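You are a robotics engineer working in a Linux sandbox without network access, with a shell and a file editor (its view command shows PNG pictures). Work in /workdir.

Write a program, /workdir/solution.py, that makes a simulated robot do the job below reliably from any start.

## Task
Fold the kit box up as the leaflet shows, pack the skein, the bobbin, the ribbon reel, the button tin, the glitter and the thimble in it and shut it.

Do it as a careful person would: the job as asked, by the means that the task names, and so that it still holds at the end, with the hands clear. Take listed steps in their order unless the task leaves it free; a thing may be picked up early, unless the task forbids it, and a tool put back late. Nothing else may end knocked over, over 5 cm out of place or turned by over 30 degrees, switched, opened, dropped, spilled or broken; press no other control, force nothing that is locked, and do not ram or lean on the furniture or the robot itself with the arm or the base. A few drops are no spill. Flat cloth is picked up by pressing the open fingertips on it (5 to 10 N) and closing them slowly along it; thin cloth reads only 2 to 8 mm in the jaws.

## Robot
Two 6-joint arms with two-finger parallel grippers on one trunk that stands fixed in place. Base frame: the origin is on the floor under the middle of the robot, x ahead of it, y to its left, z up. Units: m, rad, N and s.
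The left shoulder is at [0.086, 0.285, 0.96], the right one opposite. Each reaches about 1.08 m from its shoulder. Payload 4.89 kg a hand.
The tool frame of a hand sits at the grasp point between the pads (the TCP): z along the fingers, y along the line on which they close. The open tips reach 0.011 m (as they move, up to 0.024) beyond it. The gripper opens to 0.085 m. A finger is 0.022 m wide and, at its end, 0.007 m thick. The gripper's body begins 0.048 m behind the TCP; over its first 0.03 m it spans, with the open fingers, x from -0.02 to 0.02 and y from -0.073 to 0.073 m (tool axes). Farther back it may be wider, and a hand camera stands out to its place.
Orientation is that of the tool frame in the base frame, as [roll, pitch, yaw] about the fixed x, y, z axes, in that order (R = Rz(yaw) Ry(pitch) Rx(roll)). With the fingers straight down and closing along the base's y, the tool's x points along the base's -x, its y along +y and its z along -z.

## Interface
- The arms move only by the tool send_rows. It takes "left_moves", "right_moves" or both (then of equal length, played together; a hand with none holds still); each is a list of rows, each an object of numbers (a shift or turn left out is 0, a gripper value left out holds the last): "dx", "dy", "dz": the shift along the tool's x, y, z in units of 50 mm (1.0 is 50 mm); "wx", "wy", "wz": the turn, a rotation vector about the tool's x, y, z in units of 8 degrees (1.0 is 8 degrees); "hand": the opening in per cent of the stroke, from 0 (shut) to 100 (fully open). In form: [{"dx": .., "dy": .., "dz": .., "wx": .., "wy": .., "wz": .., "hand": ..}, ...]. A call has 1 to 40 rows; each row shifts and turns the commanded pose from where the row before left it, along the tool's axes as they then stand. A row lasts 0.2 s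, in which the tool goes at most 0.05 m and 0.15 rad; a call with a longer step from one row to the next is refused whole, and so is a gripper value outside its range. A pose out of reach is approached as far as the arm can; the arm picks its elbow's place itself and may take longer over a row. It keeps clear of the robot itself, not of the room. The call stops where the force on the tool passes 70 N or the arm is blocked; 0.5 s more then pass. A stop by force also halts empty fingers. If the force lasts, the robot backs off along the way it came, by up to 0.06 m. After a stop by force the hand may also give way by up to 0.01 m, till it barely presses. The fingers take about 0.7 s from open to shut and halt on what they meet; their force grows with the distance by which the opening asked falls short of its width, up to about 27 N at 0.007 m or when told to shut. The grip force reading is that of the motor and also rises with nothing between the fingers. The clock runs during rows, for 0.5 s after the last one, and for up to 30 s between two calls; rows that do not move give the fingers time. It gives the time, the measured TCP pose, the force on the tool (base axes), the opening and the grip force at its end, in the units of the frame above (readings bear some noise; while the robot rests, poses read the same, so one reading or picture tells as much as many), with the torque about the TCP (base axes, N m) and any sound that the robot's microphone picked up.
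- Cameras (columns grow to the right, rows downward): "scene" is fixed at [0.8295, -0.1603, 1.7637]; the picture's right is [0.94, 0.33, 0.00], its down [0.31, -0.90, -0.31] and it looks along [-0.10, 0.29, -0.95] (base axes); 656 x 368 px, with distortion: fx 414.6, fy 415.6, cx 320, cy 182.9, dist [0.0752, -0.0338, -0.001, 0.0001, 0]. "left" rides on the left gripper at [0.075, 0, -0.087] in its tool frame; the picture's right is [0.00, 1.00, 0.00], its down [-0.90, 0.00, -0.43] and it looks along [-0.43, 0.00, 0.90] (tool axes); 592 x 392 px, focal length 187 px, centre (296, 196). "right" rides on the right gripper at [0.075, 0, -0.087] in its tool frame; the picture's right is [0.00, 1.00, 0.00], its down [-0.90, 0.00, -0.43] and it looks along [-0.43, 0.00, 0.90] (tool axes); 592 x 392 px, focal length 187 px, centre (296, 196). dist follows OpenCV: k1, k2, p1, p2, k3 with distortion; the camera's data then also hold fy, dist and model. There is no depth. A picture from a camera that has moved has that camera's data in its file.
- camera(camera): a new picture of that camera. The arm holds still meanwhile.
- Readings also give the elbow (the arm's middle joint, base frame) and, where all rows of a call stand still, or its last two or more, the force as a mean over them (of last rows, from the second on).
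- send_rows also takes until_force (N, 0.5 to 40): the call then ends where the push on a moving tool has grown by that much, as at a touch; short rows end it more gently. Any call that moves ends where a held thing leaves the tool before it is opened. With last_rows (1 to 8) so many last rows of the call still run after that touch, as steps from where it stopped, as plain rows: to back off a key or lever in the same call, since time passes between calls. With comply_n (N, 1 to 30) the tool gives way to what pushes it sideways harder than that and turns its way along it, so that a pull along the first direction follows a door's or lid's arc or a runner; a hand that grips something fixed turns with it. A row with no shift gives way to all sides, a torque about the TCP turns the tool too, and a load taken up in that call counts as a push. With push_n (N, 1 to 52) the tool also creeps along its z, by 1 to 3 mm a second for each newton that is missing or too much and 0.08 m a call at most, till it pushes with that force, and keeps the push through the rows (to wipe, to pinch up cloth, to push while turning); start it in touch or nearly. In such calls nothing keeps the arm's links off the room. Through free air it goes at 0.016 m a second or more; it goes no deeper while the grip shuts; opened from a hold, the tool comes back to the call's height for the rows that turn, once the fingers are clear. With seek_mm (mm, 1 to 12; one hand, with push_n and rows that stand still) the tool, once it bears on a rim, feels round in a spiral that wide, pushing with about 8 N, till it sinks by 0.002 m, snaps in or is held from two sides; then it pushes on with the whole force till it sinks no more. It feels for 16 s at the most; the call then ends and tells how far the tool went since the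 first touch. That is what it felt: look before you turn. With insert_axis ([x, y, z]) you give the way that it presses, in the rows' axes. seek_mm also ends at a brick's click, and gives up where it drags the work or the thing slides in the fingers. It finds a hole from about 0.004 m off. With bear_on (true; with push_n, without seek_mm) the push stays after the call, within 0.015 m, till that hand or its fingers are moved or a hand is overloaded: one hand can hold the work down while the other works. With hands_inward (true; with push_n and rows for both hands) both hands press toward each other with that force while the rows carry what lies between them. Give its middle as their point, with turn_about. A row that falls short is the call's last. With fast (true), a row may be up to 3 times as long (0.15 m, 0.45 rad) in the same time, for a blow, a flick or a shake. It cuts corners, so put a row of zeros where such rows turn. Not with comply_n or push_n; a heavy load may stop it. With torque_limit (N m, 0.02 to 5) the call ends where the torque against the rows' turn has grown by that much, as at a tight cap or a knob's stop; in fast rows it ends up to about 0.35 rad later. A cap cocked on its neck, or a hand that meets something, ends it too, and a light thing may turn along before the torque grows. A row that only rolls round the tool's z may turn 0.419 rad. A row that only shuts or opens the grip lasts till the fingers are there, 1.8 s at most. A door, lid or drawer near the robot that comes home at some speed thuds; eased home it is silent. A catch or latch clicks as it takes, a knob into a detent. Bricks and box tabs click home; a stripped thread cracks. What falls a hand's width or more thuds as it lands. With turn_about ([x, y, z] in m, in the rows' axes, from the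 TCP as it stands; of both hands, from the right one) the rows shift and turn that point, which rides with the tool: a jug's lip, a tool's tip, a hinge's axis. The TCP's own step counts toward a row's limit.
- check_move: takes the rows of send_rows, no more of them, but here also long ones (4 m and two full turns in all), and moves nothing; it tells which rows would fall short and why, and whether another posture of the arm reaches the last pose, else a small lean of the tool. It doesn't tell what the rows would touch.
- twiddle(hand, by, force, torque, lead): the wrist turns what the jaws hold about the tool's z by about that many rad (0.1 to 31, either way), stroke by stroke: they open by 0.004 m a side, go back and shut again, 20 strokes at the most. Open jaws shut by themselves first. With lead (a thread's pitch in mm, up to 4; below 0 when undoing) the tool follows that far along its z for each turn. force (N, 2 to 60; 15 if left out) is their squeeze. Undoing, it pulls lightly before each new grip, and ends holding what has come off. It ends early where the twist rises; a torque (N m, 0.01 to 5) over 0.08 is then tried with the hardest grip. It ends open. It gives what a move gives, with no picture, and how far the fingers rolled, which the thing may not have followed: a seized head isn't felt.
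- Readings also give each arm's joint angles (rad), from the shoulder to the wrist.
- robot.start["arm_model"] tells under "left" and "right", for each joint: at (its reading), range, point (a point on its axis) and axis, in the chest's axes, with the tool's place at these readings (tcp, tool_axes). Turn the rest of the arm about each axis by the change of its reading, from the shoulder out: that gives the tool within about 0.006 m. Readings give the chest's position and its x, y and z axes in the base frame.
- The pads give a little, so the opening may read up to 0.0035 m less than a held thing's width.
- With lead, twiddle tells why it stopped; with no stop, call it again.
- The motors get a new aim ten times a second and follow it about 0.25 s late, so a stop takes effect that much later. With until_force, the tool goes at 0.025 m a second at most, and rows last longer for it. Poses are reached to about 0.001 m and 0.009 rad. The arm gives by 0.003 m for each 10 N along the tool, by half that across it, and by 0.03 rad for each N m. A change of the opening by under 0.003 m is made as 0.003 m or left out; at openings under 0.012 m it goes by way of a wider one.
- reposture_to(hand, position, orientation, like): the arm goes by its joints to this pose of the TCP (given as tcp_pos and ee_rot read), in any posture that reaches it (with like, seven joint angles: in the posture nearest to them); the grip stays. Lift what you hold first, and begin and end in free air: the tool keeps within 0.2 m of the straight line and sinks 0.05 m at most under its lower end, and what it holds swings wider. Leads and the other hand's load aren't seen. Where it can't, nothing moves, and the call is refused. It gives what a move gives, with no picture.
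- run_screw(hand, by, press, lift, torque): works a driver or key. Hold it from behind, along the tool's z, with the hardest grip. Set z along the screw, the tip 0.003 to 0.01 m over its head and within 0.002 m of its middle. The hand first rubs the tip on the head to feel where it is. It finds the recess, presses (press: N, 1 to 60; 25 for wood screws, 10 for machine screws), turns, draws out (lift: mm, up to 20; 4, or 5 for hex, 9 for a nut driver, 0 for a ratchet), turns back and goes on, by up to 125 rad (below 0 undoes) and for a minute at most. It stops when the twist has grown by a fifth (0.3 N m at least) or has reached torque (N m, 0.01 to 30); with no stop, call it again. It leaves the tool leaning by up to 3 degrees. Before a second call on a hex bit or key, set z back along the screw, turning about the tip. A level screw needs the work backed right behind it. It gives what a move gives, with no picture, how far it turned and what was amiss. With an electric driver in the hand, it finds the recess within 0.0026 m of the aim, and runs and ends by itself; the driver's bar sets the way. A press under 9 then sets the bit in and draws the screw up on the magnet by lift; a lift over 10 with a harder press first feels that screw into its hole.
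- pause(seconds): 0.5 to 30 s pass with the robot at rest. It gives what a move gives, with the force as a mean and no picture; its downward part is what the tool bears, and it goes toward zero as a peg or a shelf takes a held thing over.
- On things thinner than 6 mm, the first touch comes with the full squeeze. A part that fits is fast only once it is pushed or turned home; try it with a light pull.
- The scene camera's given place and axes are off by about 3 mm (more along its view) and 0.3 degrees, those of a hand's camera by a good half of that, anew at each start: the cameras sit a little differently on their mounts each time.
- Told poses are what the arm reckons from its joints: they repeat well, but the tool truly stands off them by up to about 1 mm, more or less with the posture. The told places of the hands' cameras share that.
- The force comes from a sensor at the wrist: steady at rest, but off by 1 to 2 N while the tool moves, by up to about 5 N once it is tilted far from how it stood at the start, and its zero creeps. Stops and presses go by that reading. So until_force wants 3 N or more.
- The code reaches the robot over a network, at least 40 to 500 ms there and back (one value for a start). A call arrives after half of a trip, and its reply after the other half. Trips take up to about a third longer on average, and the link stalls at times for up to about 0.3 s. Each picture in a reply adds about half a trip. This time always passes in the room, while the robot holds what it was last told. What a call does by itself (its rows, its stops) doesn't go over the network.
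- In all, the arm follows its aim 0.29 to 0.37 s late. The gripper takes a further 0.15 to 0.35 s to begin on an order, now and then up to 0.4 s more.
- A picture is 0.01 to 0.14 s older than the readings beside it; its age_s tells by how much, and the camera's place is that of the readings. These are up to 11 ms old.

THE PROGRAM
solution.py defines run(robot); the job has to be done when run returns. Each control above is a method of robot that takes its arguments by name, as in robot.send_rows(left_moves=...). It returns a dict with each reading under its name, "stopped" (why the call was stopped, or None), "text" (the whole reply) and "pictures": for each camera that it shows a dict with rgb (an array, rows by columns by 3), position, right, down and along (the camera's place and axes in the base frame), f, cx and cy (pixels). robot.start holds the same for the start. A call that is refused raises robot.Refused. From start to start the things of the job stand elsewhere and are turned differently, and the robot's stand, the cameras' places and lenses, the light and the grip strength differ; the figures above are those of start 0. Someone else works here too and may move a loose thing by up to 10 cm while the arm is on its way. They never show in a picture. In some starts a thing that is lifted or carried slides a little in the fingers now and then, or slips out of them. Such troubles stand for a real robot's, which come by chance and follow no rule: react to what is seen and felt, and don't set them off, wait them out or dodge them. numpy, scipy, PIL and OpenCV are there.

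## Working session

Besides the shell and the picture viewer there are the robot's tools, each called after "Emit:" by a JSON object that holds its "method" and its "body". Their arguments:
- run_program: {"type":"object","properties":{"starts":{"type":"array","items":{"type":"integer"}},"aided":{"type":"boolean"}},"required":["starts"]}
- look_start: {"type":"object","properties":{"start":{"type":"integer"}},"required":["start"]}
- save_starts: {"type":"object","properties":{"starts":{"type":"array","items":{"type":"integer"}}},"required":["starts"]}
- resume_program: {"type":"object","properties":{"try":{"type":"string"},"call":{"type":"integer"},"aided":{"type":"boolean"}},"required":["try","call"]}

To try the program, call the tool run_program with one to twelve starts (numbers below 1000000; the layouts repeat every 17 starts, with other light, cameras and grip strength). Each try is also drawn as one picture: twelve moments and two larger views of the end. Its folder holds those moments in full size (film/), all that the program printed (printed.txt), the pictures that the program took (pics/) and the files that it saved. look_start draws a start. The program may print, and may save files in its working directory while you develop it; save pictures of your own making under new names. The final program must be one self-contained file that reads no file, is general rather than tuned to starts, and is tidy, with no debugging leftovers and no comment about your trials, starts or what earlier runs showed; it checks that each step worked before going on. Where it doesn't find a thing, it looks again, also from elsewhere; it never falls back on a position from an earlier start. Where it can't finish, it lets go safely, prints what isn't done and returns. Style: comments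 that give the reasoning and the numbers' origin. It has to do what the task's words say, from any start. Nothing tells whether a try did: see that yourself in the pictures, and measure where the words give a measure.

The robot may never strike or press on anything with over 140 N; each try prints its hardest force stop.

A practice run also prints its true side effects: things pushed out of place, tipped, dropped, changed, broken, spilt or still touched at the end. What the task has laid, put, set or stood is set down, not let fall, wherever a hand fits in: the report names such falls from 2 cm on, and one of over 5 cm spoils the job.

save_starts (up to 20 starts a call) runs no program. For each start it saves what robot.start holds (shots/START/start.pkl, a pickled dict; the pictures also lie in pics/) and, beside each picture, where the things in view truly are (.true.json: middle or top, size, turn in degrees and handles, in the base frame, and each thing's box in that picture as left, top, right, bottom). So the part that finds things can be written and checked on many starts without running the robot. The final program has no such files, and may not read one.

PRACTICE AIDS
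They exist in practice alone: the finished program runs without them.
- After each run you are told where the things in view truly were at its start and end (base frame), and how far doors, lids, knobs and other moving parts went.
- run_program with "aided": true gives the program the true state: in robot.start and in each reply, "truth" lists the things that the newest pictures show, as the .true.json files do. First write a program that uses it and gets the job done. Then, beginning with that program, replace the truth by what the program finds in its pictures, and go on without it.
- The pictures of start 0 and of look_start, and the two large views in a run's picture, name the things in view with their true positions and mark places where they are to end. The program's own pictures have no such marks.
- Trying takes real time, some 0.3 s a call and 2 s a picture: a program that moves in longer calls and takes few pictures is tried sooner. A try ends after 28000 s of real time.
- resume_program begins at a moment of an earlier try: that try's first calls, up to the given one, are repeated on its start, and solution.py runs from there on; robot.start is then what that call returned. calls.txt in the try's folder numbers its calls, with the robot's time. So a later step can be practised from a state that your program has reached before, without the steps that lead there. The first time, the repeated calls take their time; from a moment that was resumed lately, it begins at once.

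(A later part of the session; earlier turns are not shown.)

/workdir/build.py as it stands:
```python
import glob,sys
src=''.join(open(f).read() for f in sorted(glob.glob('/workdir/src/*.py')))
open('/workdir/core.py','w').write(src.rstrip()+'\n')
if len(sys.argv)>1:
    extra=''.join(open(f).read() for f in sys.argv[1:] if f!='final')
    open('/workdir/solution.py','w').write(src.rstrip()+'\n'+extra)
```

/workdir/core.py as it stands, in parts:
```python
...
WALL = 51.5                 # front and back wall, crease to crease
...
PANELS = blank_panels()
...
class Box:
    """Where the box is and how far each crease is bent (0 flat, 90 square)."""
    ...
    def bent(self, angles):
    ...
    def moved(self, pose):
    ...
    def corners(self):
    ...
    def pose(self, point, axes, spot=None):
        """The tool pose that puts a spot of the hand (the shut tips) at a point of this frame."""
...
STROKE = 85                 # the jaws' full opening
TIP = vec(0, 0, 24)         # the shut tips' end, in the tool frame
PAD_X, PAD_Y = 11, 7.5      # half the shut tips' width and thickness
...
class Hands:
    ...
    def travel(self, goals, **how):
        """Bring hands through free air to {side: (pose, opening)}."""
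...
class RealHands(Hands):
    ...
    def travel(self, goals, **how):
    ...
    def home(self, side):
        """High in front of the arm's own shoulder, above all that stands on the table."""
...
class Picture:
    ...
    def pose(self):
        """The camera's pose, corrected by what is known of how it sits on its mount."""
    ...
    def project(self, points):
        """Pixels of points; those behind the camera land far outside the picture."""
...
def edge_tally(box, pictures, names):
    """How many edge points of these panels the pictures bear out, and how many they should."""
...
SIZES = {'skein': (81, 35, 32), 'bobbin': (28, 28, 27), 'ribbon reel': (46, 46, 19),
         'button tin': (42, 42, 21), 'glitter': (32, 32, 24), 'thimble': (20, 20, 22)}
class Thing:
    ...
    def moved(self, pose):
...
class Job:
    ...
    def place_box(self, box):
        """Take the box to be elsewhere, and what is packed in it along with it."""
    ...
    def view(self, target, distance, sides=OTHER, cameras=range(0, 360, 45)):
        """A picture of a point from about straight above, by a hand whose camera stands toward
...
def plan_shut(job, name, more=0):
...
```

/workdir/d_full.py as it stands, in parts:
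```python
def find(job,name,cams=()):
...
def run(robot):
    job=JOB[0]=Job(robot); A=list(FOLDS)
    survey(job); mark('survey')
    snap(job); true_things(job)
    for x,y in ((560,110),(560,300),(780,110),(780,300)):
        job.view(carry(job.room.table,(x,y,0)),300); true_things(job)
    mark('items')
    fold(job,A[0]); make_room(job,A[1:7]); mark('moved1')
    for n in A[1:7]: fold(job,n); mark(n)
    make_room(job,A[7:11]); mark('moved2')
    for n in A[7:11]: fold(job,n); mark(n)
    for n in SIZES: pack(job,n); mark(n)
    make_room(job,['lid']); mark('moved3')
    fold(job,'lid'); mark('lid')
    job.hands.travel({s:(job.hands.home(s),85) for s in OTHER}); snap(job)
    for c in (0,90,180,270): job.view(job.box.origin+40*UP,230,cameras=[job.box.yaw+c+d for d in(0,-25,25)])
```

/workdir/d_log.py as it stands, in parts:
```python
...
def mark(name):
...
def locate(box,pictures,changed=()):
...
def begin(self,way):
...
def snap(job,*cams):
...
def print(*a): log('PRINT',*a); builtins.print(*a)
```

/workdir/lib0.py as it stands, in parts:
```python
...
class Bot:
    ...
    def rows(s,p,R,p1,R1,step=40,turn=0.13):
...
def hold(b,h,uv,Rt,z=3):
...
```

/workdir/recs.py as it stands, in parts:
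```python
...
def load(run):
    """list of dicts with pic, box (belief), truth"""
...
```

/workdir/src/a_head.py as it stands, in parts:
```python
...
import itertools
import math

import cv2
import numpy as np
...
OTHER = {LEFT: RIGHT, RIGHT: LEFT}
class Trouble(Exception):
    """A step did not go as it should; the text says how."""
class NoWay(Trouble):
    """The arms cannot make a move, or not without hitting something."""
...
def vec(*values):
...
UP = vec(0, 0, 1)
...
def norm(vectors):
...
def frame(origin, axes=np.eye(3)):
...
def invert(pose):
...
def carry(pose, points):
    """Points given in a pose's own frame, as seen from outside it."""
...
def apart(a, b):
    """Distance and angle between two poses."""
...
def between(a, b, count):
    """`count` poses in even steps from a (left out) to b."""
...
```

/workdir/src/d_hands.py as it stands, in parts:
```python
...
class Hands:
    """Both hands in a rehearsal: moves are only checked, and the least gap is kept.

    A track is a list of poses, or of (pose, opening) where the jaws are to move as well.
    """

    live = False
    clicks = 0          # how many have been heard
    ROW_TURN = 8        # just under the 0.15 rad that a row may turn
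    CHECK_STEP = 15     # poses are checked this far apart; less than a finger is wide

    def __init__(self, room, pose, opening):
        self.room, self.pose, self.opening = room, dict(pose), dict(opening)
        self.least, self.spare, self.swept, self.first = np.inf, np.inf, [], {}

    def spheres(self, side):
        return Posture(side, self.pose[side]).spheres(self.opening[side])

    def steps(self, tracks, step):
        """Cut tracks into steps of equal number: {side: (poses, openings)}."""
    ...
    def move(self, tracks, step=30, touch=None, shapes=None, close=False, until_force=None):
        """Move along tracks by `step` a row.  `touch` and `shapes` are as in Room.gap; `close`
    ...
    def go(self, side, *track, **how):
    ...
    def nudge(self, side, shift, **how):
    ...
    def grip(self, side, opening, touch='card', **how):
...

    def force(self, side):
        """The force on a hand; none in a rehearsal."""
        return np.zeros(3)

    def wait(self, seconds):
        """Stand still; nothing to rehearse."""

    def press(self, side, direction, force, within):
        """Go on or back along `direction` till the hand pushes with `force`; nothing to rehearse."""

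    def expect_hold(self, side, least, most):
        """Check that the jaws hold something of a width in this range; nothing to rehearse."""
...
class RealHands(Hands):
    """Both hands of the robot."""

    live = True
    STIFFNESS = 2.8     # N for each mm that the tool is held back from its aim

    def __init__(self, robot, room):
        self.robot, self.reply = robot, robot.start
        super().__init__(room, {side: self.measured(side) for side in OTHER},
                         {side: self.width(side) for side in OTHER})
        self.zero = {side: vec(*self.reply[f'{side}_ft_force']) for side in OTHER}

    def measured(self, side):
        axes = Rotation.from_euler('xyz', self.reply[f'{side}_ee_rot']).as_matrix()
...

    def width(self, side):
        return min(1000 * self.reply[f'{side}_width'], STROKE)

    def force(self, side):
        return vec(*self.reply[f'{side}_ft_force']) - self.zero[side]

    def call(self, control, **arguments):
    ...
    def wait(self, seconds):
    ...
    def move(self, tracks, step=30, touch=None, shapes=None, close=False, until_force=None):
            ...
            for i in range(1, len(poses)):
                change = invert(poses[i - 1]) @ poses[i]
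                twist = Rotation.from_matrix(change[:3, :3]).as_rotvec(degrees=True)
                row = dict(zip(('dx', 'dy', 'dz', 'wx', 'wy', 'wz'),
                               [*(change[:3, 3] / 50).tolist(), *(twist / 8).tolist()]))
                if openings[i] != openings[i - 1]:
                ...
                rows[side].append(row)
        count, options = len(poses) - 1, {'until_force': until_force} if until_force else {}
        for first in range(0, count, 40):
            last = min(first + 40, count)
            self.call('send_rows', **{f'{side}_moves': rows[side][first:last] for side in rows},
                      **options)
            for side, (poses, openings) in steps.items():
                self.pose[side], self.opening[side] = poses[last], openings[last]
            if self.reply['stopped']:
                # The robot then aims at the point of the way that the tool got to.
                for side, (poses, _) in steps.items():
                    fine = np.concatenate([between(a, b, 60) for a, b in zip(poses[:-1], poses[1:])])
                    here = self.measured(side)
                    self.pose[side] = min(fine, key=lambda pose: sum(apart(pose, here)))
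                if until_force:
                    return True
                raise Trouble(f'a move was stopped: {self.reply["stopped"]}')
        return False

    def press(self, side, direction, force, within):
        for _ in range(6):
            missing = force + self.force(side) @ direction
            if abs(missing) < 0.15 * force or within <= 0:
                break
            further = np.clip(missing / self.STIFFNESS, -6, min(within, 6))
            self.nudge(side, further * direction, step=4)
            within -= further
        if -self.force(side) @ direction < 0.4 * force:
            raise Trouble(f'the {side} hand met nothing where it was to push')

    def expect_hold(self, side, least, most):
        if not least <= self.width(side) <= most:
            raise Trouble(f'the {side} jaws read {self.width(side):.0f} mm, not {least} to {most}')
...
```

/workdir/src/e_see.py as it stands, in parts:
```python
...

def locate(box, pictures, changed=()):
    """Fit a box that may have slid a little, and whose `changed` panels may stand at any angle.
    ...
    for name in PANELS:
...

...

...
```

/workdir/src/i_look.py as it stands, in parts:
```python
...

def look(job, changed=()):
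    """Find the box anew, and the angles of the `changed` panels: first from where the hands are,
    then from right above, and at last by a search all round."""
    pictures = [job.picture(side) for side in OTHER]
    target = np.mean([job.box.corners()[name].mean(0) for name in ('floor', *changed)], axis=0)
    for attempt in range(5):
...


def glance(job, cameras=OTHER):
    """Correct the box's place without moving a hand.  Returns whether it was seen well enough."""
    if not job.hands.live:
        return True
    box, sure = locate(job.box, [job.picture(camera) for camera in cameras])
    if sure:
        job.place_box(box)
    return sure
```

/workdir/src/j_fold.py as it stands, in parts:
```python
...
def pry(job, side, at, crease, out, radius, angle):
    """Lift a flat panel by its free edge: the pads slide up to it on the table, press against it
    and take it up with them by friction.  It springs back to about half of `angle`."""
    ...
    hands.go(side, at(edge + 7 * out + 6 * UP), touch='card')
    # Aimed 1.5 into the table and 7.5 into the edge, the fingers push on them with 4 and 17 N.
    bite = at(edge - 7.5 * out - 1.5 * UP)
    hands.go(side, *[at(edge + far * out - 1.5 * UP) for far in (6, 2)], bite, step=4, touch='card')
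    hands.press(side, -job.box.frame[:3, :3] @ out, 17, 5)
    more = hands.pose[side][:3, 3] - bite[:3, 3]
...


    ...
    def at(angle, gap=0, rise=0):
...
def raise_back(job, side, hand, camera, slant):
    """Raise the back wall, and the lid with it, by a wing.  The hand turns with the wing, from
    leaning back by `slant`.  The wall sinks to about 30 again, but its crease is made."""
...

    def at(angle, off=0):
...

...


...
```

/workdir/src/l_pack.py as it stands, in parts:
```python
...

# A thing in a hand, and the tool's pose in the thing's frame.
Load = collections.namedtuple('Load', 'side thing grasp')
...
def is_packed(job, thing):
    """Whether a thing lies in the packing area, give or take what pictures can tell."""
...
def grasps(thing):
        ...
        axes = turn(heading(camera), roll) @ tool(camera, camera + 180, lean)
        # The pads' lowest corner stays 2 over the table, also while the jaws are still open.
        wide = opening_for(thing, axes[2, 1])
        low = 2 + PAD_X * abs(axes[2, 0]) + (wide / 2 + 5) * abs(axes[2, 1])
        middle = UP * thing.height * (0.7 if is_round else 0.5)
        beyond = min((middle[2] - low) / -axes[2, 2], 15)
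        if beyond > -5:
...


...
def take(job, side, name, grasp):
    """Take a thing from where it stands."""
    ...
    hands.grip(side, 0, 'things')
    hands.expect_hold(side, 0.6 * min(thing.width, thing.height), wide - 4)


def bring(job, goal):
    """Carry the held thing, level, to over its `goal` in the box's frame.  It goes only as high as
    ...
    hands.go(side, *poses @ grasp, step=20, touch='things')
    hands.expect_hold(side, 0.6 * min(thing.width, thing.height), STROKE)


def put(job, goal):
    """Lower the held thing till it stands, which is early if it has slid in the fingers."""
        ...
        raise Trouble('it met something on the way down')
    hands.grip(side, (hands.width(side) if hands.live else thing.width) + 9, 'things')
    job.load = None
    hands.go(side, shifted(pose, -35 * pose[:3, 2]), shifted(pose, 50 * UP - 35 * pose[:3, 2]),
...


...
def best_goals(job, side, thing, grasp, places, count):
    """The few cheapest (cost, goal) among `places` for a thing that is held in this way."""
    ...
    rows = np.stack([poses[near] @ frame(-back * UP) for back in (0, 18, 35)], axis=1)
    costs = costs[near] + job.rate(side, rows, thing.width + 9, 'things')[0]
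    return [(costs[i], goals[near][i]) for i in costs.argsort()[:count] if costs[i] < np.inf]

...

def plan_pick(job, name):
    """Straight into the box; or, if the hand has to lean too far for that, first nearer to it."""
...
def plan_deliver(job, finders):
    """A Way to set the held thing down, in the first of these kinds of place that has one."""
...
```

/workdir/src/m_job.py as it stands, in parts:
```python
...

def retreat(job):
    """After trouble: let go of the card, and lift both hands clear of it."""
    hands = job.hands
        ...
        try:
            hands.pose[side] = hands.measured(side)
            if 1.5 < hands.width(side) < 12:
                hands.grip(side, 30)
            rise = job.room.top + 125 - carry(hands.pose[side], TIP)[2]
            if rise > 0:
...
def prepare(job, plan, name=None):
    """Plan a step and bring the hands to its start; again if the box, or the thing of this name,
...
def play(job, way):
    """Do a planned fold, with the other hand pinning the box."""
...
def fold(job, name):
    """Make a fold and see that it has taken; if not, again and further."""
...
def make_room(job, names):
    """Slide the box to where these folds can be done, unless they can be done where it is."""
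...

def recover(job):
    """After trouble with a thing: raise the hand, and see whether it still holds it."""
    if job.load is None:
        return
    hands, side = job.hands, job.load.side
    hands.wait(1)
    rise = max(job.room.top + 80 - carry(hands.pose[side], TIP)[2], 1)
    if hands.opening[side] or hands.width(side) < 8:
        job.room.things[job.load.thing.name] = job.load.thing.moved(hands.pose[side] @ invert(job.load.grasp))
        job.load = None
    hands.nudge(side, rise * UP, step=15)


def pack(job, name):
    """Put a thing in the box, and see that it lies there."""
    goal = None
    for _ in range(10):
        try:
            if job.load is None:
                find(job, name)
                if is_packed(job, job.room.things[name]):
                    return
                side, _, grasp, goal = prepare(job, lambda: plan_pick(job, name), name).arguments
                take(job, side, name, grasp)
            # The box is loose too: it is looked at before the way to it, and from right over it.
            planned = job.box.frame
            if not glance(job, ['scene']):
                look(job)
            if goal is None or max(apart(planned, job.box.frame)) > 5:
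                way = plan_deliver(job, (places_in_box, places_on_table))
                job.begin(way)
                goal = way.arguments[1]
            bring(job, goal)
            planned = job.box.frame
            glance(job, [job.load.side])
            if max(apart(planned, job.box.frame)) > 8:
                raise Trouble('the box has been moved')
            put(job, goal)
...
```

```bash
cd /workdir && export OMP_NUM_THREADS=1 OPENBLAS_NUM_THREADS=1 && cat > ed.py <<'E'
def sub(path,*pairs):
    p='/workdir/'+path; s=open(p).read()
    for a,b in zip(pairs[::2],pairs[1::2]):
        assert s.count(a)==1,(path,s.count(a),a[:80])
        s=s.replace(a,b)
    open(p,'w').write(s)
def cut(path,start,end,new):
    p='/workdir/'+path; s=open(p).read(); i=s.index(start); j=s.index(end,i+1) if end else len(s)
    open(p,'w').write(s[:i]+new+s[j:])
E
python - <<'E'
from ed import *
sub('src/a_head.py','import math\n','import math\nimport re\n')
sub('src/d_hands.py',
"    CHECK_STEP = 15     # poses are checked this far apart; less than a finger is wide\n",
"    CHECK_STEP = 15     # poses are checked this far apart; less than a finger is wide\n    STIFFNESS = 2.8     # N for each mm that the tool is held back from its aim\n",
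"    live = True\n    STIFFNESS = 2.8     # N for each mm that the tool is held back from its aim\n","    live = True\n",
'''    def force(self, side):
        """The force on a hand; none in a rehearsal."""''','''    def width(self, side):
        """What the jaws read; in a rehearsal, what was asked."""
        return self.opening[side]

    def force(self, side):
        """The force on a hand; none in a rehearsal."""''')
cut('src/d_hands.py',"        count, options = len(poses) - 1,","    def press(self, side, direction, force, within):\n        for",'''        count, options = len(poses) - 1, {'until_force': until_force} if until_force else {}
        holding = [side for side in OTHER if self.opening[side] == 0 and self.width(side) > 1.5]
        for first in range(0, count, 40):
            last = min(first + 40, count)
            self.call('send_rows', **{f'{side}_moves': rows[side][first:last] for side in rows},
                      **options)
            for side, (poses, openings) in steps.items():
                self.pose[side], self.opening[side] = poses[last], openings[last]
            stopped = self.reply['stopped']
            if not stopped:
                continue
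            if until_force and 'as was asked' in stopped:
                # The robot then aims at the point of the way that the tool got to.
                for side, (poses, _) in steps.items():
                    fine = np.concatenate([between(a, b, 60) for a, b in zip(poses[:-1], poses[1:])])
                    here = self.measured(side)
                    self.pose[side] = min(fine, key=lambda pose: sum(apart(pose, here)))
                return True
            # After any other stop, it aims at where the hands are.
            for side in OTHER:
                self.pose[side] = self.measured(side)
                self.opening[side] = 0 if side in holding else self.width(side)
            if 'left the tool' not in stopped or set(holding) & set(steps):
                raise Trouble(stopped.split(';')[0])
            # It also takes open jaws that touch the card with both fingers for a hold.
            row = first + int(re.search(r'row (\\d+)', stopped)[1])
            return self.move({side: list(zip(*steps[side]))[row:] for side in steps}, step,
                             until_force=until_force)
        return False

''')
sub('src/j_fold.py','''    # Aimed 1.5 into the table and 7.5 into the edge, the fingers push on them with 4 and 17 N.
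    bite = at(edge - 7.5 * out - 1.5 * UP)
    hands.go(side, *[at(edge + far * out - 1.5 * UP) for far in (6, 2)], bite, step=4, touch='card')
''','''    hands.go(side, at(edge + 7 * out - 1.5 * UP), step=4, touch='card')
    # The push tells where the table is.  The pads would stick on it, so they go 0.3 over it.
    skim = (np.clip(hands.force(side)[2] / hands.STIFFNESS, 0, 2.5) - 1.2) * UP
    bite = at(edge - 7.5 * out + skim)      # aimed 7.5 into the edge, for 17 N
    hands.go(side, *[at(edge + far * out + skim) for far in (7, 2)], bite, step=4, touch='card')
''',"the pads slide up to it on the table, press against it","the pads skim the table up to it, press against it")
sub('src/l_pack.py',"""The pads' lowest corner stays 2 over""","""The pads' lowest corner stays 2.5 over""","low = 2 + PAD_X","low = 2.5 + PAD_X",
"-axes[2, 2], 15)","-axes[2, 2], 11)",
"    hands.expect_hold(side, 0.6 * min(thing.width, thing.height), wide - 4)\n","    hands.expect_hold(side, HELD, wide - 4)\n",
"    hands.expect_hold(side, 0.6 * min(thing.width, thing.height), STROKE)\n","    hands.expect_hold(side, HELD, STROKE)\n",
"# A thing in a hand, and","HELD = 10   # the jaws read more than this on any of the things; the soft skein squashes to 19\n# A thing in a hand, and",
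"    hands.grip(side, (hands.width(side) if hands.live else thing.width) + 9, 'things')\n","    hands.grip(side, max(hands.width(side), thing.width) + 8, 'things')\n",
"rows, thing.width + 9, 'things')","rows, thing.width + 8, 'things')")
cut('src/l_pack.py','def plan_pick',None,'''def plan_deliver(job, find_places):
    """The same for the thing that is held."""
    side, thing, grasp = job.load
    goals = best_goals(job, side, thing, grasp, find_places(job, thing), 30)
    return job.plan(deliver, [(cost, (side, goal)) for cost, goal in goals], job.parking)


def plan_pack(job, name):
    """Straight into the box; or, if the hand has to lean too far for that, first nearer to it."""
    if job.load:
        thing, plan = job.load.thing, functools.partial(plan_deliver, job)
    else:
        thing, plan = job.room.things[name], functools.partial(plan_fetch, job, name)
    direct = plan(places_in_box)
    if direct and (direct.cost < 6 or norm(thing.frame[:3, 3] - job.box.origin) < 280):
        return direct
    way = plan(places_on_table) or direct
    if way is None:
        raise NoWay('the arms have no way to do it')
    return way


''')
cut('src/m_job.py','def recover',None,'''def recover(job):
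    """After trouble with a thing: see whether the hand still holds it, and raise the hand."""
    if job.load is None:
        return
    hands, (side, thing, grasp) = job.hands, job.load
    hands.wait(1)
    if hands.opening[side] or hands.width(side) < HELD:
        under = hands.pose[side] @ invert(grasp)
        under[2, 3] = job.room.top
        job.load, job.room.things[thing.name] = None, thing.moved(under)
    hands.nudge(side, max(job.room.top + 75 - carry(hands.pose[side], TIP)[2], 1) * UP, step=15)


def pack(job, name):
    """Put a thing in the box, and see that it lies there."""
    for _ in range(10):
        try:
            if job.load is None:
                find(job, name)
                if is_packed(job, job.room.things[name]):
                    return
                take(job, *prepare(job, lambda: plan_pack(job, name), name).arguments[:3])
            # The box is loose too: it is looked at before the way to it, and from right over it.
            look(job)
            way, planned = plan_pack(job, name), job.box.frame
            job.begin(way)
            side, goal = way.arguments
            bring(job, goal)
            glance(job, [side])
            if max(apart(planned, job.box.frame)) > 8:
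                raise Trouble('the box has been moved')
            put(job, goal)
        except Trouble as trouble:
            print(f'The {name} gave trouble: {trouble}')
            recover(job)
    raise Trouble(f'the {name} could not be packed')
''')
sub('src/m_job.py',"            hands.pose[side] = hands.measured(side)\n","")
sub('src/i_look.py','''    """Correct the box's place without moving a hand.  Returns whether it was seen well enough."""
    if not job.hands.live:
        return True
    box, sure = locate(job.box, [job.picture(camera) for camera in cameras])
    if sure:
        job.place_box(box)
    return sure
''','''    """Correct the box's place from where the hands are, if it is seen well enough from there."""
    if job.hands.live:
        box, sure = locate(job.box, [job.picture(camera) for camera in cameras])
        if sure:
            job.place_box(box)
''')
E
python build.py; cat > t_lid.py <<'E'
from recs import *
def cover(box,masks):
    total=0; corners=box.corners().values()
    for picture,red in masks.items():
        shape=np.zeros(red.shape,np.uint8)
        for c in corners:
            cv2.fillPoly(shape,[np.round(4*picture.project(c)-2).astype(np.int32)],1,shift=3)
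        total+=cv2.mean(red,shape)[0]*cv2.countNonZero(shape)
    return total
def swing_lid(box,pictures):
    masks={p:cv2.resize(p.clear*np.clip((p.redness-0.25)/0.1,-1,1),None,fx=.5,fy=.5,interpolation=cv2.INTER_AREA) for p in pictures}
    def trial(x,y,yaw,wall,both):
        wall=np.clip(wall,20,92); both=np.clip(both,wall,181)
        return Box(box.origin+(x,y,0),box.yaw+yaw).bent({**box.angle,'back wall':wall,'lid':both-wall,'flap':np.interp(both,(155,170),(70,88))})
    found=[]
    for start in ((88,180),(85,150),(50,98),(32,33)):
        best=vec(0,0,0,*start); score=cover(trial(*best),masks)
        for size in (8,4,2,1):
            while True:
                tries=[best+size*way for way in np.vstack([np.diag([2,2,.7,2,1]),-np.diag([2,2,.7,2,1])])]
                scores=[cover(trial(*t),masks) for t in tries]
                if max(scores)<=score: break
                best,score=tries[np.argmax(scores)],max(scores)
        found.append((score,trial(*best)))
    print('   ',[(round(s),round(b.angle['back wall']),round(b.angle['lid'])) for s,b in found])
    return max(found,key=lambda f:f[0])[1]
for run in ('044_start0','044_start9'):
    R=load(run); last=R[-5:]
    T={}
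    for e in last: T.update(e['truth'])
    print(run,[(k,T['kit box '+k]['now']) for k in('back wall','lid')])
    tb=T.get('kit box') or T['kit box inside top']; c=1000*vec(*tb['centre'])
    for sel in ([1,3],[2,4],[0,2,4],[1],[2],[0]):
      for off in (vec(0,0,0),vec(-15,15,0)):
        b=last[-1]['box'].bent({}); b.origin+=off
        t0=time.time(); P=[last[i]['pic'] for i in sel]; b=swing_lid(b,P); b2,sure=locate(b,P)
        print(sel,'err',(b.origin-c)[:2],'bw %.0f lid %.0f'%(b.angle['back wall'],b.angle['lid']),'| fit',(b2.origin-c)[:2],'bw %.0f lid %.0f'%(b2.angle['back wall'],b2.angle['lid']),sure,edge_tally(b2,P,PANELS),'%.1fs'%(time.time()-t0))
E
python t_lid.py
```

```text
044_start0 [('back wall', 44.3), ('lid', 42.0)]
    [(8841, 24, 150), (8919, 31, 147), (16489, 44, 44), (15695, 72, 0)]
[1, 3] err [-0.17 -1.48] bw 44 lid 44 | fit [-0.4   0.59] bw 43 lid 44 True (np.float64(308.58779616692374), 414) 0.9s
    [(8883, 36, 145), (8888, 29, 152), (16337, 46, 42), (15700, 72, 0)]
[1, 3] err [-1.17 -2.48] bw 46 lid 42 | fit [-0.44  0.66] bw 47 lid 42 True (np.float64(333.15954916441126), 419) 0.8s
    [(10184, 40, 132), (8720, 20, 150), (28218, 50, 40), (26494, 64, 0)]
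[2, 4] err [-4.17 -5.48] bw 50 lid 40 | fit [-0.66  0.58] bw 46 lid 41 True (np.float64(348.8322389369406), 422) 0.9s
    [(8707, 30, 151), (8711, 29, 145), (28837, 44, 42), (26959, 70, 0)]
[2, 4] err [-3.17  1.52] bw 44 lid 42 | fit [-0.65  0.59] bw 45 lid 42 True (np.float64(350.2782459599952), 420) 0.7s
    [(9401, 34, 147), (9276, 20, 156), (28778, 50, 40), (27259, 72, 0)]
[0, 2, 4] err [-4.17 -5.48] bw 50 lid 40 | fit [-0.67  0.66] bw 49 lid 44 True (np.float64(460.7003953316906), 638) 1.2s
    [(9277, 32, 149), (9285, 39, 142), (29295, 44, 43), (27257, 72, 0)]
[0, 2, 4] err [-3.17  1.52] bw 44 lid 43 | fit [-0.7   0.67] bw 45 lid 43 True (np.float64(458.08863864428395), 662) 1.0s
    [(4254, 38, 143), (4264, 31, 150), (9327, 30, 61), (9028, 72, 0)]
[1] err [-0.17  2.52] bw 30 lid 61 | fit [-0.65  0.93] bw 29 lid 60 True (np.float64(137.50163026007766), 246) 0.5s
    [(4270, 38, 143), (4270, 37, 144), (9585, 44, 45), (9042, 72, 0)]
[1] err [-1.17  1.52] bw 44 lid 45 | fit [-0.65  0.95] bw 45 lid 44 True (np.float64(206.00218772635054), 240) 0.4s
    [(4632, 32, 136), (4521, 37, 133), (14040, 50, 40), (12363, 36, 0)]
[2] err [-4.17 -5.48] bw 50 lid 40 | fit [-0.73  0.3 ] bw 47 lid 39 True (np.float64(175.1717239557498), 193) 0.5s
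    [(4632, 32, 149), (4577, 29, 143), (14454, 34, 56), (12352, 40, 0)]
[2] err [-5.17  1.52] bw 34 lid 56 | fit [-0.68  0.35] bw 35 lid 55 True (np.float64(166.76503360071987), 220) 0.4s
    [(656, 46, 128), (629, 57, 117), (771, 50, 46), (694, 84, 0)]
[0] err [-6.17 -1.48] bw 50 lid 46 | fit [-0.79  1.87] bw 48 lid 45 False (np.float64(184.78773908739169), 193) 0.5s
    [(648, 46, 130), (648, 45, 129), (758, 36, 61), (692, 84, 0)]
[0] err [-5.17  1.52] bw 36 lid 61 | fit [4.76 7.16] bw 34 lid 58 False (np.float64(168.0439793817192), 209) 0.4s
044_start9 [('back wall', 87.6), ('lid', 92.0)]
    [(7287, 90, 90), (7297, 89, 92), (2422, 20, 0), (2422, 20, 0)]
[1, 3] err [ 0.26 -0.69] bw 89 lid 92 | fit [0.1  0.59] bw 88 lid 92 False (np.float64(150.2953910445314), 151) 0.6s
    [(7210, 88, 90), (7244, 89, 89), (2425, 20, 0), (2425, 20, 0)]
[1, 3] err [-0.74  0.31] bw 89 lid 89 | fit [-0.35  1.07] bw 88 lid 90 False (np.float64(155.8959280427963), 157) 0.7s
    [(7346, 88, 92), (7359, 92, 89), (5341, 20, 156), (-456, 20, 0)]
[2, 4] err [-1.74 -0.69] bw 92 lid 89 | fit [-0.15  0.73] bw 88 lid 90 True (np.float64(167.09788256368208), 170) 0.7s
    [(7330, 88, 92), (7379, 91, 90), (7387, 92, 88), (-427, 20, 0)]
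[2, 4] err [-2.74  0.31] bw 92 lid 88 | fit [-0.24  0.82] bw 88 lid 90 True (np.float64(167.128493518604), 170) 0.9s
    [(7801, 88, 92), (7792, 92, 89), (7831, 90, 88), (-1487, 20, 0)]
[0, 2, 4] err [-1.74  1.31] bw 90 lid 88 | fit [-0.19  0.84] bw 88 lid 90 True (np.float64(221.05133333083134), 240) 1.0s
    [(7769, 88, 92), (7834, 89, 92), (7811, 92, 88), (-1462, 20, 0)]
[0, 2, 4] err [-0.74  0.31] bw 89 lid 92 | fit [-0.14  0.83] bw 88 lid 92 True (np.float64(217.66457720273064), 239) 1.1s
    [(3742, 92, 88), (3742, 92, 89), (3176, 20, 153), (739, 20, 0)]
[1] err [ 0.26 -0.69] bw 92 lid 88 | fit [ 1.21 -0.68] bw 88 lid 88 False (np.float64(78.85570501201641), 94) 0.4s
    [(3681, 90, 88), (3672, 92, 89), (3130, 20, 158), (675, 20, 0)]
[1] err [1.26 0.31] bw 90 lid 88 | fit [-2.02  2.96] bw 88 lid 88 False (np.float64(88.04180291985485), 91) 0.4s
    [(3652, 88, 92), (3706, 92, 89), (2933, 20, 147), (-1103, 20, 0)]
[2] err [ 0.26 -2.69] bw 92 lid 89 | fit [ 1.18 -0.96] bw 88 lid 89 False (np.float64(83.0735408974081), 99) 0.4s
    [(3720, 88, 90), (3640, 92, 88), (3758, 90, 88), (-1086, 20, 0)]
[2] err [ 1.26 -1.69] bw 90 lid 88 | fit [-2.11  2.76] bw 88 lid 88 False (np.float64(97.51454400625269), 100) 0.6s
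    [(460, 88, 92), (459, 87, 88), (381, 82, 16), (401, 68, 0)]
[0] err [0.26 1.31] bw 88 lid 92 | fit [2.   2.24] bw 88 lid 92 False (np.float64(68.67190570857954), 70) 0.3s
    [(471, 92, 88), (471, 92, 89), (395, 82, 0), (409, 70, 0)]
[0] err [1.26 0.31] bw 92 lid 88 | fit [2.18 1.91] bw 92 lid 88 False (np.float64(66.3942992409454), 68) 0.4s
```

```bash
cd /workdir && export OMP_NUM_THREADS=1 OPENBLAS_NUM_THREADS=1 && python - <<'E'
from ed import *
sub('src/e_see.py','''def locate(box, pictures, changed=()):''','''def swing_lid(box, pictures):
    """The box whose outline best covers the red in these pictures, with its lid swung anywhere
    from open to shut.  A shut lid has hardly any edges of its own to be found by."""
    reds = [cv2.resize(picture.clear * np.clip((picture.redness - 0.25) / 0.1, -1, 1), None,
                       fx=0.5, fy=0.5, interpolation=cv2.INTER_AREA) for picture in pictures]

    def trial(x, y, yaw, wall, both):
        wall = np.clip(wall, 20, 92)
        lid = np.clip(both - wall, 0, min(100, 181 - wall))
        angles = {'back wall': wall, 'lid': lid, 'flap': np.interp(wall + lid, (155, 170), (70, 88))}
        return Box(box.origin + (x, y, 0), box.yaw + yaw).bent({**box.angle, **angles})

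    def cover(values):
        total, panels = 0, trial(*values).corners().values()
        for picture, red in zip(pictures, reds):
            shape = np.zeros(red.shape, np.uint8)
            for corners in panels:
                cv2.fillPoly(shape, [np.round(4 * picture.project(corners) - 2).astype(np.int32)], 1,
                             shift=3)
            total += cv2.mean(red, shape)[0] * cv2.countNonZero(shape)
        return total

    def climb(values):
        ways = np.vstack([np.diag(way * vec(2, 2, 0.7, 2, 1)) for way in (1, -1)])
        for size in (8, 4, 2, 1):
            while cover(better := max(values + size * ways, key=cover)) > cover(values):
                values = better
        return values

    # From shut, ajar, sprung back and wide open.
    starts = [vec(0, 0, 0, wall, both) for wall, both in ((88, 180), (85, 150), (50, 98), (32, 33))]
    return trial(*max(map(climb, starts), key=cover))


def locate(box, pictures, changed=()):''')
sub('src/i_look.py','''def look(job, changed=()):''','''def look(job, changed=(), pictures=None):''',
"    pictures = [job.picture(side) for side in OTHER]\n    target","    pictures = pictures or [job.picture(side) for side in OTHER]\n    target",
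'''def glance(''','''def look_at_lid(job):
    """Find how the lid stands: roughly, so that the hands can keep clear of it, and then from both
    sides and from behind, where a gap under it shows."""
    pictures = [job.picture(camera) for camera in job.mounts]
    job.place_box(swing_lid(job.box, pictures))
    for camera in (90, -90, 180):
        pictures += job.view(job.box.origin + WALL * UP, 270, cameras=job.box.yaw + camera + vec(0, -25, 25))
    job.place_box(swing_lid(job.box, pictures))
    look(job, pictures=pictures)


def glance(''')
sub('src/m_job.py','''def retreat(job):
    """After trouble: let go of the card, and lift both hands clear of it."""''','''def retreat(job, height=125):
    """Let go of the card, and lift both hands clear of it."""''',"job.room.top + 125 -","job.room.top + height -")
open('src/m_job.py','a').write('''

def shut(job):
    """Shut the lid, and see that it stays shut."""
    for _ in range(4):
        try:
            make_room(job, ['lid'])
            play(job, prepare(job, lambda: plan_shut(job, 'lid')))
        except Trouble as trouble:
            print(f'The lid gave trouble: {trouble}')
        retreat(job, 250)       # over a lid that springs up again
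        look_at_lid(job)
        gap = 180 - job.box.angle['back wall'] - job.box.angle['lid']
        if gap < 6 and job.box.angle['back wall'] > 80:
            return
        print(f'The lid stands {gap:.0f} degrees open')
        if gap > 60:
            for name in SIZES:
                pack(job, name)     # something may be in its way
    raise Trouble('the lid could not be shut')
''')
sub('d_full.py',"""    make_room(job,['lid']); mark('moved3')
    fold(job,'lid'); mark('lid')
    job.hands.travel({s:(job.hands.home(s),85) for s in OTHER}); snap(job)
    for c in (0,90,180,270): job.view(job.box.origin+40*UP,230,cameras=[job.box.yaw+c+d for d in(0,-25,25)])
""","""    shut(job); mark('lid')
""")
E
python build.py d_log.py d_full.py && python -c "import solution"
```

```text
(no output)
```

Emit:
{"method": "run_program", "body": {"starts": [8,1,7,16], "aided": true}}

```text
start 8: the program ran to its end; ended at 175 s after 91 calls; force stops 0; side effects: none; picture: runs/045_start8/film.png
truly, at the start (base frame, m): kit box middle [0.616, 0.268, 0.741], turned 91.0 degrees; skein middle [1.084, 0.242, 0.756], turned 80.0 degrees; kit box inside top [0.614, 0.268, 0.743], turned 91.0 degrees; bobbin middle [0.939, 0.374, 0.753], turned 124.0 degrees; ribbon reel middle [0.933, 0.205, 0.749], turned -120.0 degrees; button tin middle [1.009, 0.428, 0.75], turned -68.0 degrees; glitter middle [0.91, 0.278, 0.752], turned -23.0 degrees; thimble middle [0.889, 0.368, 0.751], turned 43.0 degrees; kit box right back ear middle [0.502, 0.382, 0.741], turned to 0.0 degrees (shut 90.0, open 0.0); leaflet middle [0.755, 0.626, 0.873], turned 9.0 degrees; kit box right side middle [0.613, 0.385, 0.741], turned to 0.0 degrees (shut 90.0, open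 0.0); kit box right lid wing middle [0.391, 0.37, 0.741], turned to 0.0 degrees (shut 90.0, open 0.0); kit box left back ear middle [0.507, 0.149, 0.741], turned to 0.0 degrees (shut 90.0, open 0.0); kit box left side middle [0.618, 0.151, 0.741], turned to 0.0 degrees (shut 90.0, open 0.0); kit box right front ear middle [0.726, 0.387, 0.741], turned to -0.0 degrees (shut 90.0, open 0.0); kit box back wall middle [0.504, 0.266, 0.741], turned to -0.0 degrees (shut 90.0, open 0.0)
truly, at the end (base frame, m): kit box middle [0.619, 0.27, 0.742], turned 91.0 degrees; skein middle [1.084, 0.242, 0.756], turned 80.0 degrees; kit box inside top [0.617, 0.27, 0.743], turned 91.0 degrees; bobbin middle [0.939, 0.374, 0.753], turned 124.0 degrees; ribbon reel middle [0.933, 0.205, 0.749], turned -120.0 degrees; button tin middle [1.009, 0.428, 0.75], turned -68.0 degrees; glitter middle [0.91, 0.278, 0.752], turned -23.0 degrees; thimble middle [0.889, 0.368, 0.751], turned 43.0 degrees; kit box back wall middle [0.506, 0.267, 0.742], turned to 0.0 degrees (shut 90.0, open 0.0); kit box right back ear middle [0.512, 0.377, 0.768], turned to -42.0 degrees (shut 90.0, open 0.0); kit box right side middle [0.617, 0.36, 0.767], turned to 93.3 degrees (shut 90.0, open 0.0); kit box left back ear middle [0.516, 0.157, 0.766], turned to -39.9 degrees (shut 90.0, open 0.0); kit box left side middle [0.62, 0.177, 0.767], turned to 88.1 degrees (shut 90.0, open 0.0); kit box lid middle [0.399, 0.265, 0.742], turned to -0.0 degrees (shut 90.0, open 0.0); kit box left front ear middle [0.702, 0.208, 0.768], turned to 92.8 degrees (shut 90.0, open 0.0); kit box right lid wing middle [0.394, 0.372, 0.742], turned to 0.0 degrees (shut 90.0, open 0.0)
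truly, parts that move: kit box right back ear turns from 90 (shut) to 0 (open) degrees: 0 at the start, -76.4 to 0.1 on the way, -42 at the end; kit box right side turns from 90 (shut) to 0 (open) degrees: 0 at the start, 0 to 160.3 on the way, 93.3 at the end; kit box right lid wing turns from 90 (shut) to 0 (open) degrees: 0 at the start, 0 to 0 on the way, 0 at the end; kit box left back ear turns from 90 (shut) to 0 (open) degrees: 0 at the start, -73.5 to 0 on the way, -39.9 at the end; kit box left side turns from 90 (shut) to 0 (open) degrees: 0 at the start, 0 to 159.4 on the way, 88.1 at the end; kit box right front ear turns from 90 (shut) to 0 (open) degrees: -0 at the start, -76.5 to -0 on the way, -42 at the end; kit box back wall turns from 90 (shut) to 0 (open) degrees: -0 at the start, -0 to 0.2 on the way, 0 at the end; kit box left lid wing turns from 90 (shut) to 0 (open) degrees: 0 at the start, 0 to 0 on the way, 0 at the end
Traceback (most recent call last):
  File "solution.py", line 2357, in run
    try: f(robot)
         ~^^^^^^^
  File "solution.py", line 2410, in run
    for n in A[1:7]: fold(job,n); mark(n)
                     ~~~~^^^^^^^
  File "solution.py", line 2214, in fold
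    look(job, list(least))
    ~~~~^^^^^^^^^^^^^^^^^^
  File "solution.py", line 1428, in look
    raise Trouble('the box was not seen well enough')
<run_path>.Trouble: the box was not seen well enough

start 1: the program ran to its end; ended at 798 s after 399 calls; force stops 0; side effects: none; picture: runs/045_start1/film.png
truly, at the start (base frame, m): kit box middle [0.568, 0.358, 0.741], turned 86.0 degrees; skein middle [0.978, 0.419, 0.756], turned -134.0 degrees; kit box inside top [0.566, 0.359, 0.743], turned 86.0 degrees; bobbin middle [1.035, 0.231, 0.753], turned 42.0 degrees; ribbon reel middle [0.863, 0.223, 0.749], turned 67.0 degrees; button tin middle [0.846, 0.441, 0.75], turned -95.0 degrees; glitter middle [0.884, 0.356, 0.752], turned 25.0 degrees; thimble middle [0.828, 0.34, 0.751], turned -145.0 degrees; kit box right back ear middle [0.463, 0.482, 0.741], turned to 0.0 degrees (shut 90.0, open 0.0); kit box back wall middle [0.456, 0.365, 0.741], turned to -0.0 degrees (shut 90.0, open 0.0); kit box right lid wing middle [0.352, 0.479, 0.741], turned to 0.0 degrees (shut 90.0, open 0.0); kit box right side middle [0.575, 0.475, 0.741], turned to 0.0 degrees (shut 90.0, open 0.0); kit box lid middle [0.349, 0.372, 0.741], turned to 0.0 degrees (shut 90.0, open 0.0); kit box left back ear middle [0.449, 0.248, 0.741], turned to 0.0 degrees (shut 90.0, open 0.0); kit box lid flap middle [0.247, 0.378, 0.741], turned to 0.0 degrees (shut 90.0, open 0.0); kit box left lid wing middle [0.339, 0.265, 0.741], turned to 0.0 degrees (shut 90.0, open 0.0)
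truly, at the end (base frame, m): kit box inside top [0.564, 0.313, 0.743], turned 141.0 degrees; kit box wall top middle [0.617, 0.379, 0.793], turned to 85.2 degrees (shut 90.0, open 0.0); kit box lid middle [0.561, 0.309, 0.79], turned to 94.3 degrees (shut 90.0, open 0.0); kit box inner wall middle [0.615, 0.376, 0.768], turned to 94.0 degrees (shut 90.0, open 0.0); kit box front wall middle [0.619, 0.382, 0.767], turned to 89.5 degrees (shut 90.0, open 0.0); kit box right lid wing middle [0.495, 0.365, 0.77], turned to 90.7 degrees (shut 90.0, open 0.0); kit box right side middle [0.494, 0.371, 0.767], turned to 89.6 degrees (shut 90.0, open 0.0); kit box left lid wing middle [0.631, 0.256, 0.77], turned to 90.2 degrees (shut 90.0, open 0.0); kit box left side middle [0.637, 0.257, 0.767], turned to 89.6 degrees (shut 90.0, open 0.0); kit box back wall middle [0.511, 0.246, 0.767], turned to 87.6 degrees (shut 90.0, open 0.0); leaflet middle [0.673, 0.725, 0.873], turned 2.0 degrees
truly, parts that move: kit box right back ear turns from 90 (shut) to 0 (open) degrees: 0 at the start, -75.1 to 161.7 on the way, 89.5 at the end; kit box back wall turns from 90 (shut) to 0 (open) degrees: -0 at the start, -0.1 to 91.1 on the way, 87.6 at the end; kit box right lid wing turns from 90 (shut) to 0 (open) degrees: 0 at the start, 0 to 156.5 on the way, 90.7 at the end; kit box right side turns from 90 (shut) to 0 (open) degrees: 0 at the start, 0 to 159.9 on the way, 89.6 at the end; kit box lid turns from 90 (shut) to 0 (open) degrees: 0 at the start, -0.5 to 94.3 on the way, 94.3 at the end; kit box left back ear turns from 90 (shut) to 0 (open) degrees: 0 at the start, -73.2 to 160.1 on the way, 89.5 at the end; kit box lid flap turns from 90 (shut) to 0 (open) degrees: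 0 at the start, 0 to 124.3 on the way, 85.5 at the end; kit box left lid wing turns from 90 (shut) to 0 (open) degrees: 0 at the start, 0 to 155.5 on the way, 90.2 at the end
The bobbin gave trouble: the left jaws read 0 mm, not 10 to 50.0

start 7: the program ran to its end; ended at 826 s after 387 calls; force stops 0; side effects: none; picture: runs/045_start7/film.png
truly, at the start (base frame, m): kit box middle [0.685, -0.117, 0.741], turned 59.0 degrees; skein middle [0.975, -0.299, 0.756], turned -117.0 degrees; kit box inside top [0.683, -0.116, 0.743], turned 59.0 degrees; bobbin middle [0.86, -0.395, 0.753], turned 58.0 degrees; ribbon reel middle [0.866, -0.483, 0.749], turned -41.0 degrees; button tin middle [0.908, -0.24, 0.75], turned 10.0 degrees; glitter middle [0.737, -0.417, 0.752], turned -128.0 degrees; thimble middle [0.852, -0.547, 0.751], turned 102.0 degrees; kit box right back ear middle [0.648, 0.041, 0.741], turned to 0.0 degrees (shut 90.0, open 0.0); kit box back wall middle [0.588, -0.06, 0.741], turned to -0.0 degrees (shut 90.0, open 0.0); kit box right side middle [0.744, -0.016, 0.741], turned to 0.0 degrees (shut 90.0, open 0.0); kit box right lid wing middle [0.547, 0.088, 0.741], turned to 0.0 degrees (shut 90.0, open 0.0); kit box lid middle [0.496, -0.005, 0.741], turned to 0.0 degrees (shut 90.0, open 0.0); leaflet middle [0.92, 0.065, 0.873], turned -43.0 degrees; kit box left back ear middle [0.529, -0.161, 0.741], turned to 0.0 degrees (shut 90.0, open 0.0); kit box right front ear middle [0.841, -0.073, 0.741], turned to -0.0 degrees (shut 90.0, open 0.0)
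truly, at the end (base frame, m): kit box inside top [0.629, -0.198, 0.743], turned 50.0 degrees; kit box wall top middle [0.694, -0.253, 0.793], turned to 87.2 degrees (shut 90.0, open 0.0); kit box lid middle [0.625, -0.195, 0.793], turned to 91.9 degrees (shut 90.0, open 0.0); kit box inner wall middle [0.691, -0.251, 0.768], turned to 92.0 degrees (shut 90.0, open 0.0); kit box front wall middle [0.697, -0.255, 0.767], turned to 89.4 degrees (shut 90.0, open 0.0); kit box right lid wing middle [0.683, -0.131, 0.773], turned to 91.1 degrees (shut 90.0, open 0.0); kit box right side middle [0.689, -0.129, 0.767], turned to 89.4 degrees (shut 90.0, open 0.0); kit box left lid wing middle [0.572, -0.264, 0.773], turned to 90.1 degrees (shut 90.0, open 0.0); kit box left side middle [0.571, -0.27, 0.767], turned to 89.4 degrees (shut 90.0, open 0.0); kit box back wall middle [0.563, -0.143, 0.767], turned to 87.7 degrees (shut 90.0, open 0.0); leaflet middle [0.92, 0.065, 0.873], turned -43.0 degrees
truly, parts that move: kit box right back ear turns from 90 (shut) to 0 (open) degrees: 0 at the start, -72.6 to 160.9 on the way, 91.1 at the end; kit box back wall turns from 90 (shut) to 0 (open) degrees: -0 at the start, -0.1 to 90.5 on the way, 87.7 at the end; kit box right side turns from 90 (shut) to 0 (open) degrees: 0 at the start, 0 to 159.1 on the way, 89.4 at the end; kit box right lid wing turns from 90 (shut) to 0 (open) degrees: 0 at the start, 0 to 156.3 on the way, 91.1 at the end; kit box lid turns from 90 (shut) to 0 (open) degrees: 0 at the start, -0.4 to 91.9 on the way, 91.9 at the end; kit box left back ear turns from 90 (shut) to 0 (open) degrees: 0 at the start, -73.8 to 160.9 on the way, 91.1 at the end; kit box right front ear turns from 90 (shut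) to 0 (open) degrees: -0 at the start, -72.6 to 162.6 on the way, 89.6 at the end; kit box lid flap turns from 90 (shut) to 0 (open) degrees: 0 at the start, 0 to 123.6 on the way, 87.8 at the end

start 16: the program ran to its end; ended at 372 s after 216 calls; force stops 4, the hardest at 80 N; side effects: none; picture: runs/045_start16/film.png
truly, at the start (base frame, m): kit box middle [0.617, 0.22, 0.741], turned 117.0 degrees; skein middle [0.99, 0.381, 0.756], turned 103.0 degrees; kit box inside top [0.615, 0.219, 0.743], turned 117.0 degrees; bobbin middle [0.831, 0.401, 0.753], turned 69.0 degrees; ribbon reel middle [1.043, 0.114, 0.749], turned 134.0 degrees; button tin middle [0.893, 0.241, 0.75], turned -65.0 degrees; glitter middle [0.905, 0.427, 0.752], turned -152.0 degrees; thimble middle [0.836, 0.118, 0.751], turned -77.0 degrees; leaflet middle [0.645, 0.545, 0.873], turned -1.0 degrees; kit box left back ear middle [0.571, 0.065, 0.741], turned to 0.0 degrees (shut 90.0, open 0.0); kit box left lid wing middle [0.468, 0.023, 0.741], turned to 0.0 degrees (shut 90.0, open 0.0); kit box right side middle [0.563, 0.324, 0.741], turned to 0.0 degrees (shut 90.0, open 0.0); kit box right back ear middle [0.464, 0.272, 0.741], turned to 0.0 degrees (shut 90.0, open 0.0); kit box right front ear middle [0.662, 0.376, 0.741], turned to -0.0 degrees (shut 90.0, open 0.0); kit box left side middle [0.671, 0.116, 0.741], turned to 0.0 degrees (shut 90.0, open 0.0); kit box right lid wing middle [0.37, 0.212, 0.741], turned to 0.0 degrees (shut 90.0, open 0.0)
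truly, at the end (base frame, m): kit box middle [0.519, 0.3, 0.742], turned 59.0 degrees; skein middle [0.99, 0.381, 0.756], turned 103.0 degrees; kit box inside top [0.518, 0.3, 0.743], turned 59.0 degrees; bobbin middle [0.831, 0.401, 0.753], turned 69.0 degrees; ribbon reel middle [1.043, 0.114, 0.749], turned 134.0 degrees; button tin middle [0.893, 0.241, 0.75], turned -65.0 degrees; glitter middle [0.905, 0.427, 0.752], turned -152.0 degrees; thimble middle [0.836, 0.118, 0.751], turned -77.0 degrees; kit box inner wall middle [0.623, 0.237, 0.802], turned to 65.4 degrees (shut 90.0, open 0.0); kit box wall top middle [0.629, 0.234, 0.777], turned to 6.3 degrees (shut 90.0, open 0.0); kit box left front ear middle [0.558, 0.204, 0.767], turned to 91.5 degrees (shut 90.0, open 0.0); kit box front wall middle [0.61, 0.245, 0.758], turned to 40.0 degrees (shut 90.0, open 0.0); kit box right front ear middle [0.622, 0.311, 0.768], turned to 91.6 degrees (shut 90.0, open 0.0); kit box left side middle [0.472, 0.221, 0.767], turned to 89.3 degrees (shut 90.0, open 0.0); kit box right side middle [0.566, 0.379, 0.767], turned to 88.5 degrees (shut 90.0, open 0.0); kit box right back ear middle [0.482, 0.396, 0.768], turned to 93.2 degrees (shut 90.0, open 0.0)
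truly, parts that move: kit box left back ear turns from 90 (shut) to 0 (open) degrees: 0 at the start, -73.5 to 161.6 on the way, 91.7 at the end; kit box left lid wing turns from 90 (shut) to 0 (open) degrees: 0 at the start, 0 to 0 on the way, 0 at the end; kit box right side turns from 90 (shut) to 0 (open) degrees: 0 at the start, 0 to 159.5 on the way, 88.5 at the end; kit box right back ear turns from 90 (shut) to 0 (open) degrees: 0 at the start, -73.9 to 164.5 on the way, 93.2 at the end; kit box right front ear turns from 90 (shut) to 0 (open) degrees: -0 at the start, -74 to 160.4 on the way, 91.6 at the end; kit box left side turns from 90 (shut) to 0 (open) degrees: 0 at the start, 0 to 159.4 on the way, 89.3 at the end; kit box right lid wing turns from 90 (shut) to 0 (open) degrees: 0 at the start, 0 to 0 on the way, 0 at the end; kit box lid turns from 90 (shut) to 0 (open) degrees: -0 at the start, -0.2 to 0.7 on the way, 0.7 at the end
The front wall is 33 degrees short
The front wall gave trouble: stopped in row 2 (left hand): the force on the tool passed its limit at 72 N (the readings are from after the stop) (hand on the other arm)
Could not lift the right hand: stopped in row 8 (right hand): the force on the tool passed its limit at 80 N (the readings are from after the stop) (hand on the other arm)
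The front wall is 41 degrees short
The front wall gave trouble: stopped in row 9 (left hand): the force on the tool passed its limit at 74 N (the readings are from after the stop) (hand on the other arm)
ng) for pose in track + [poses[-1]] * 2], step=49)
    ~~~~~~~^^^^^^^^^^^^^^^^^^^^^^^^^^^^^^^^^^^^^^^^^^^^^^^^^^^^^^^^^^^^^^^^^^^^^^^
  File "solution.py", line 501, in go
    return self.move({side: track}, **how)
           ~~~~~~~~~^^^^^^^^^^^^^^^^^^^^^^
  File "solution.py", line 665, in move
    raise Trouble(stopped.split(';')[0])
<run_path>.Trouble: stopped in row 6 (right hand): the force on the tool passed its limit at 72 N (the readings are from after the stop) (hand on the other arm)
```

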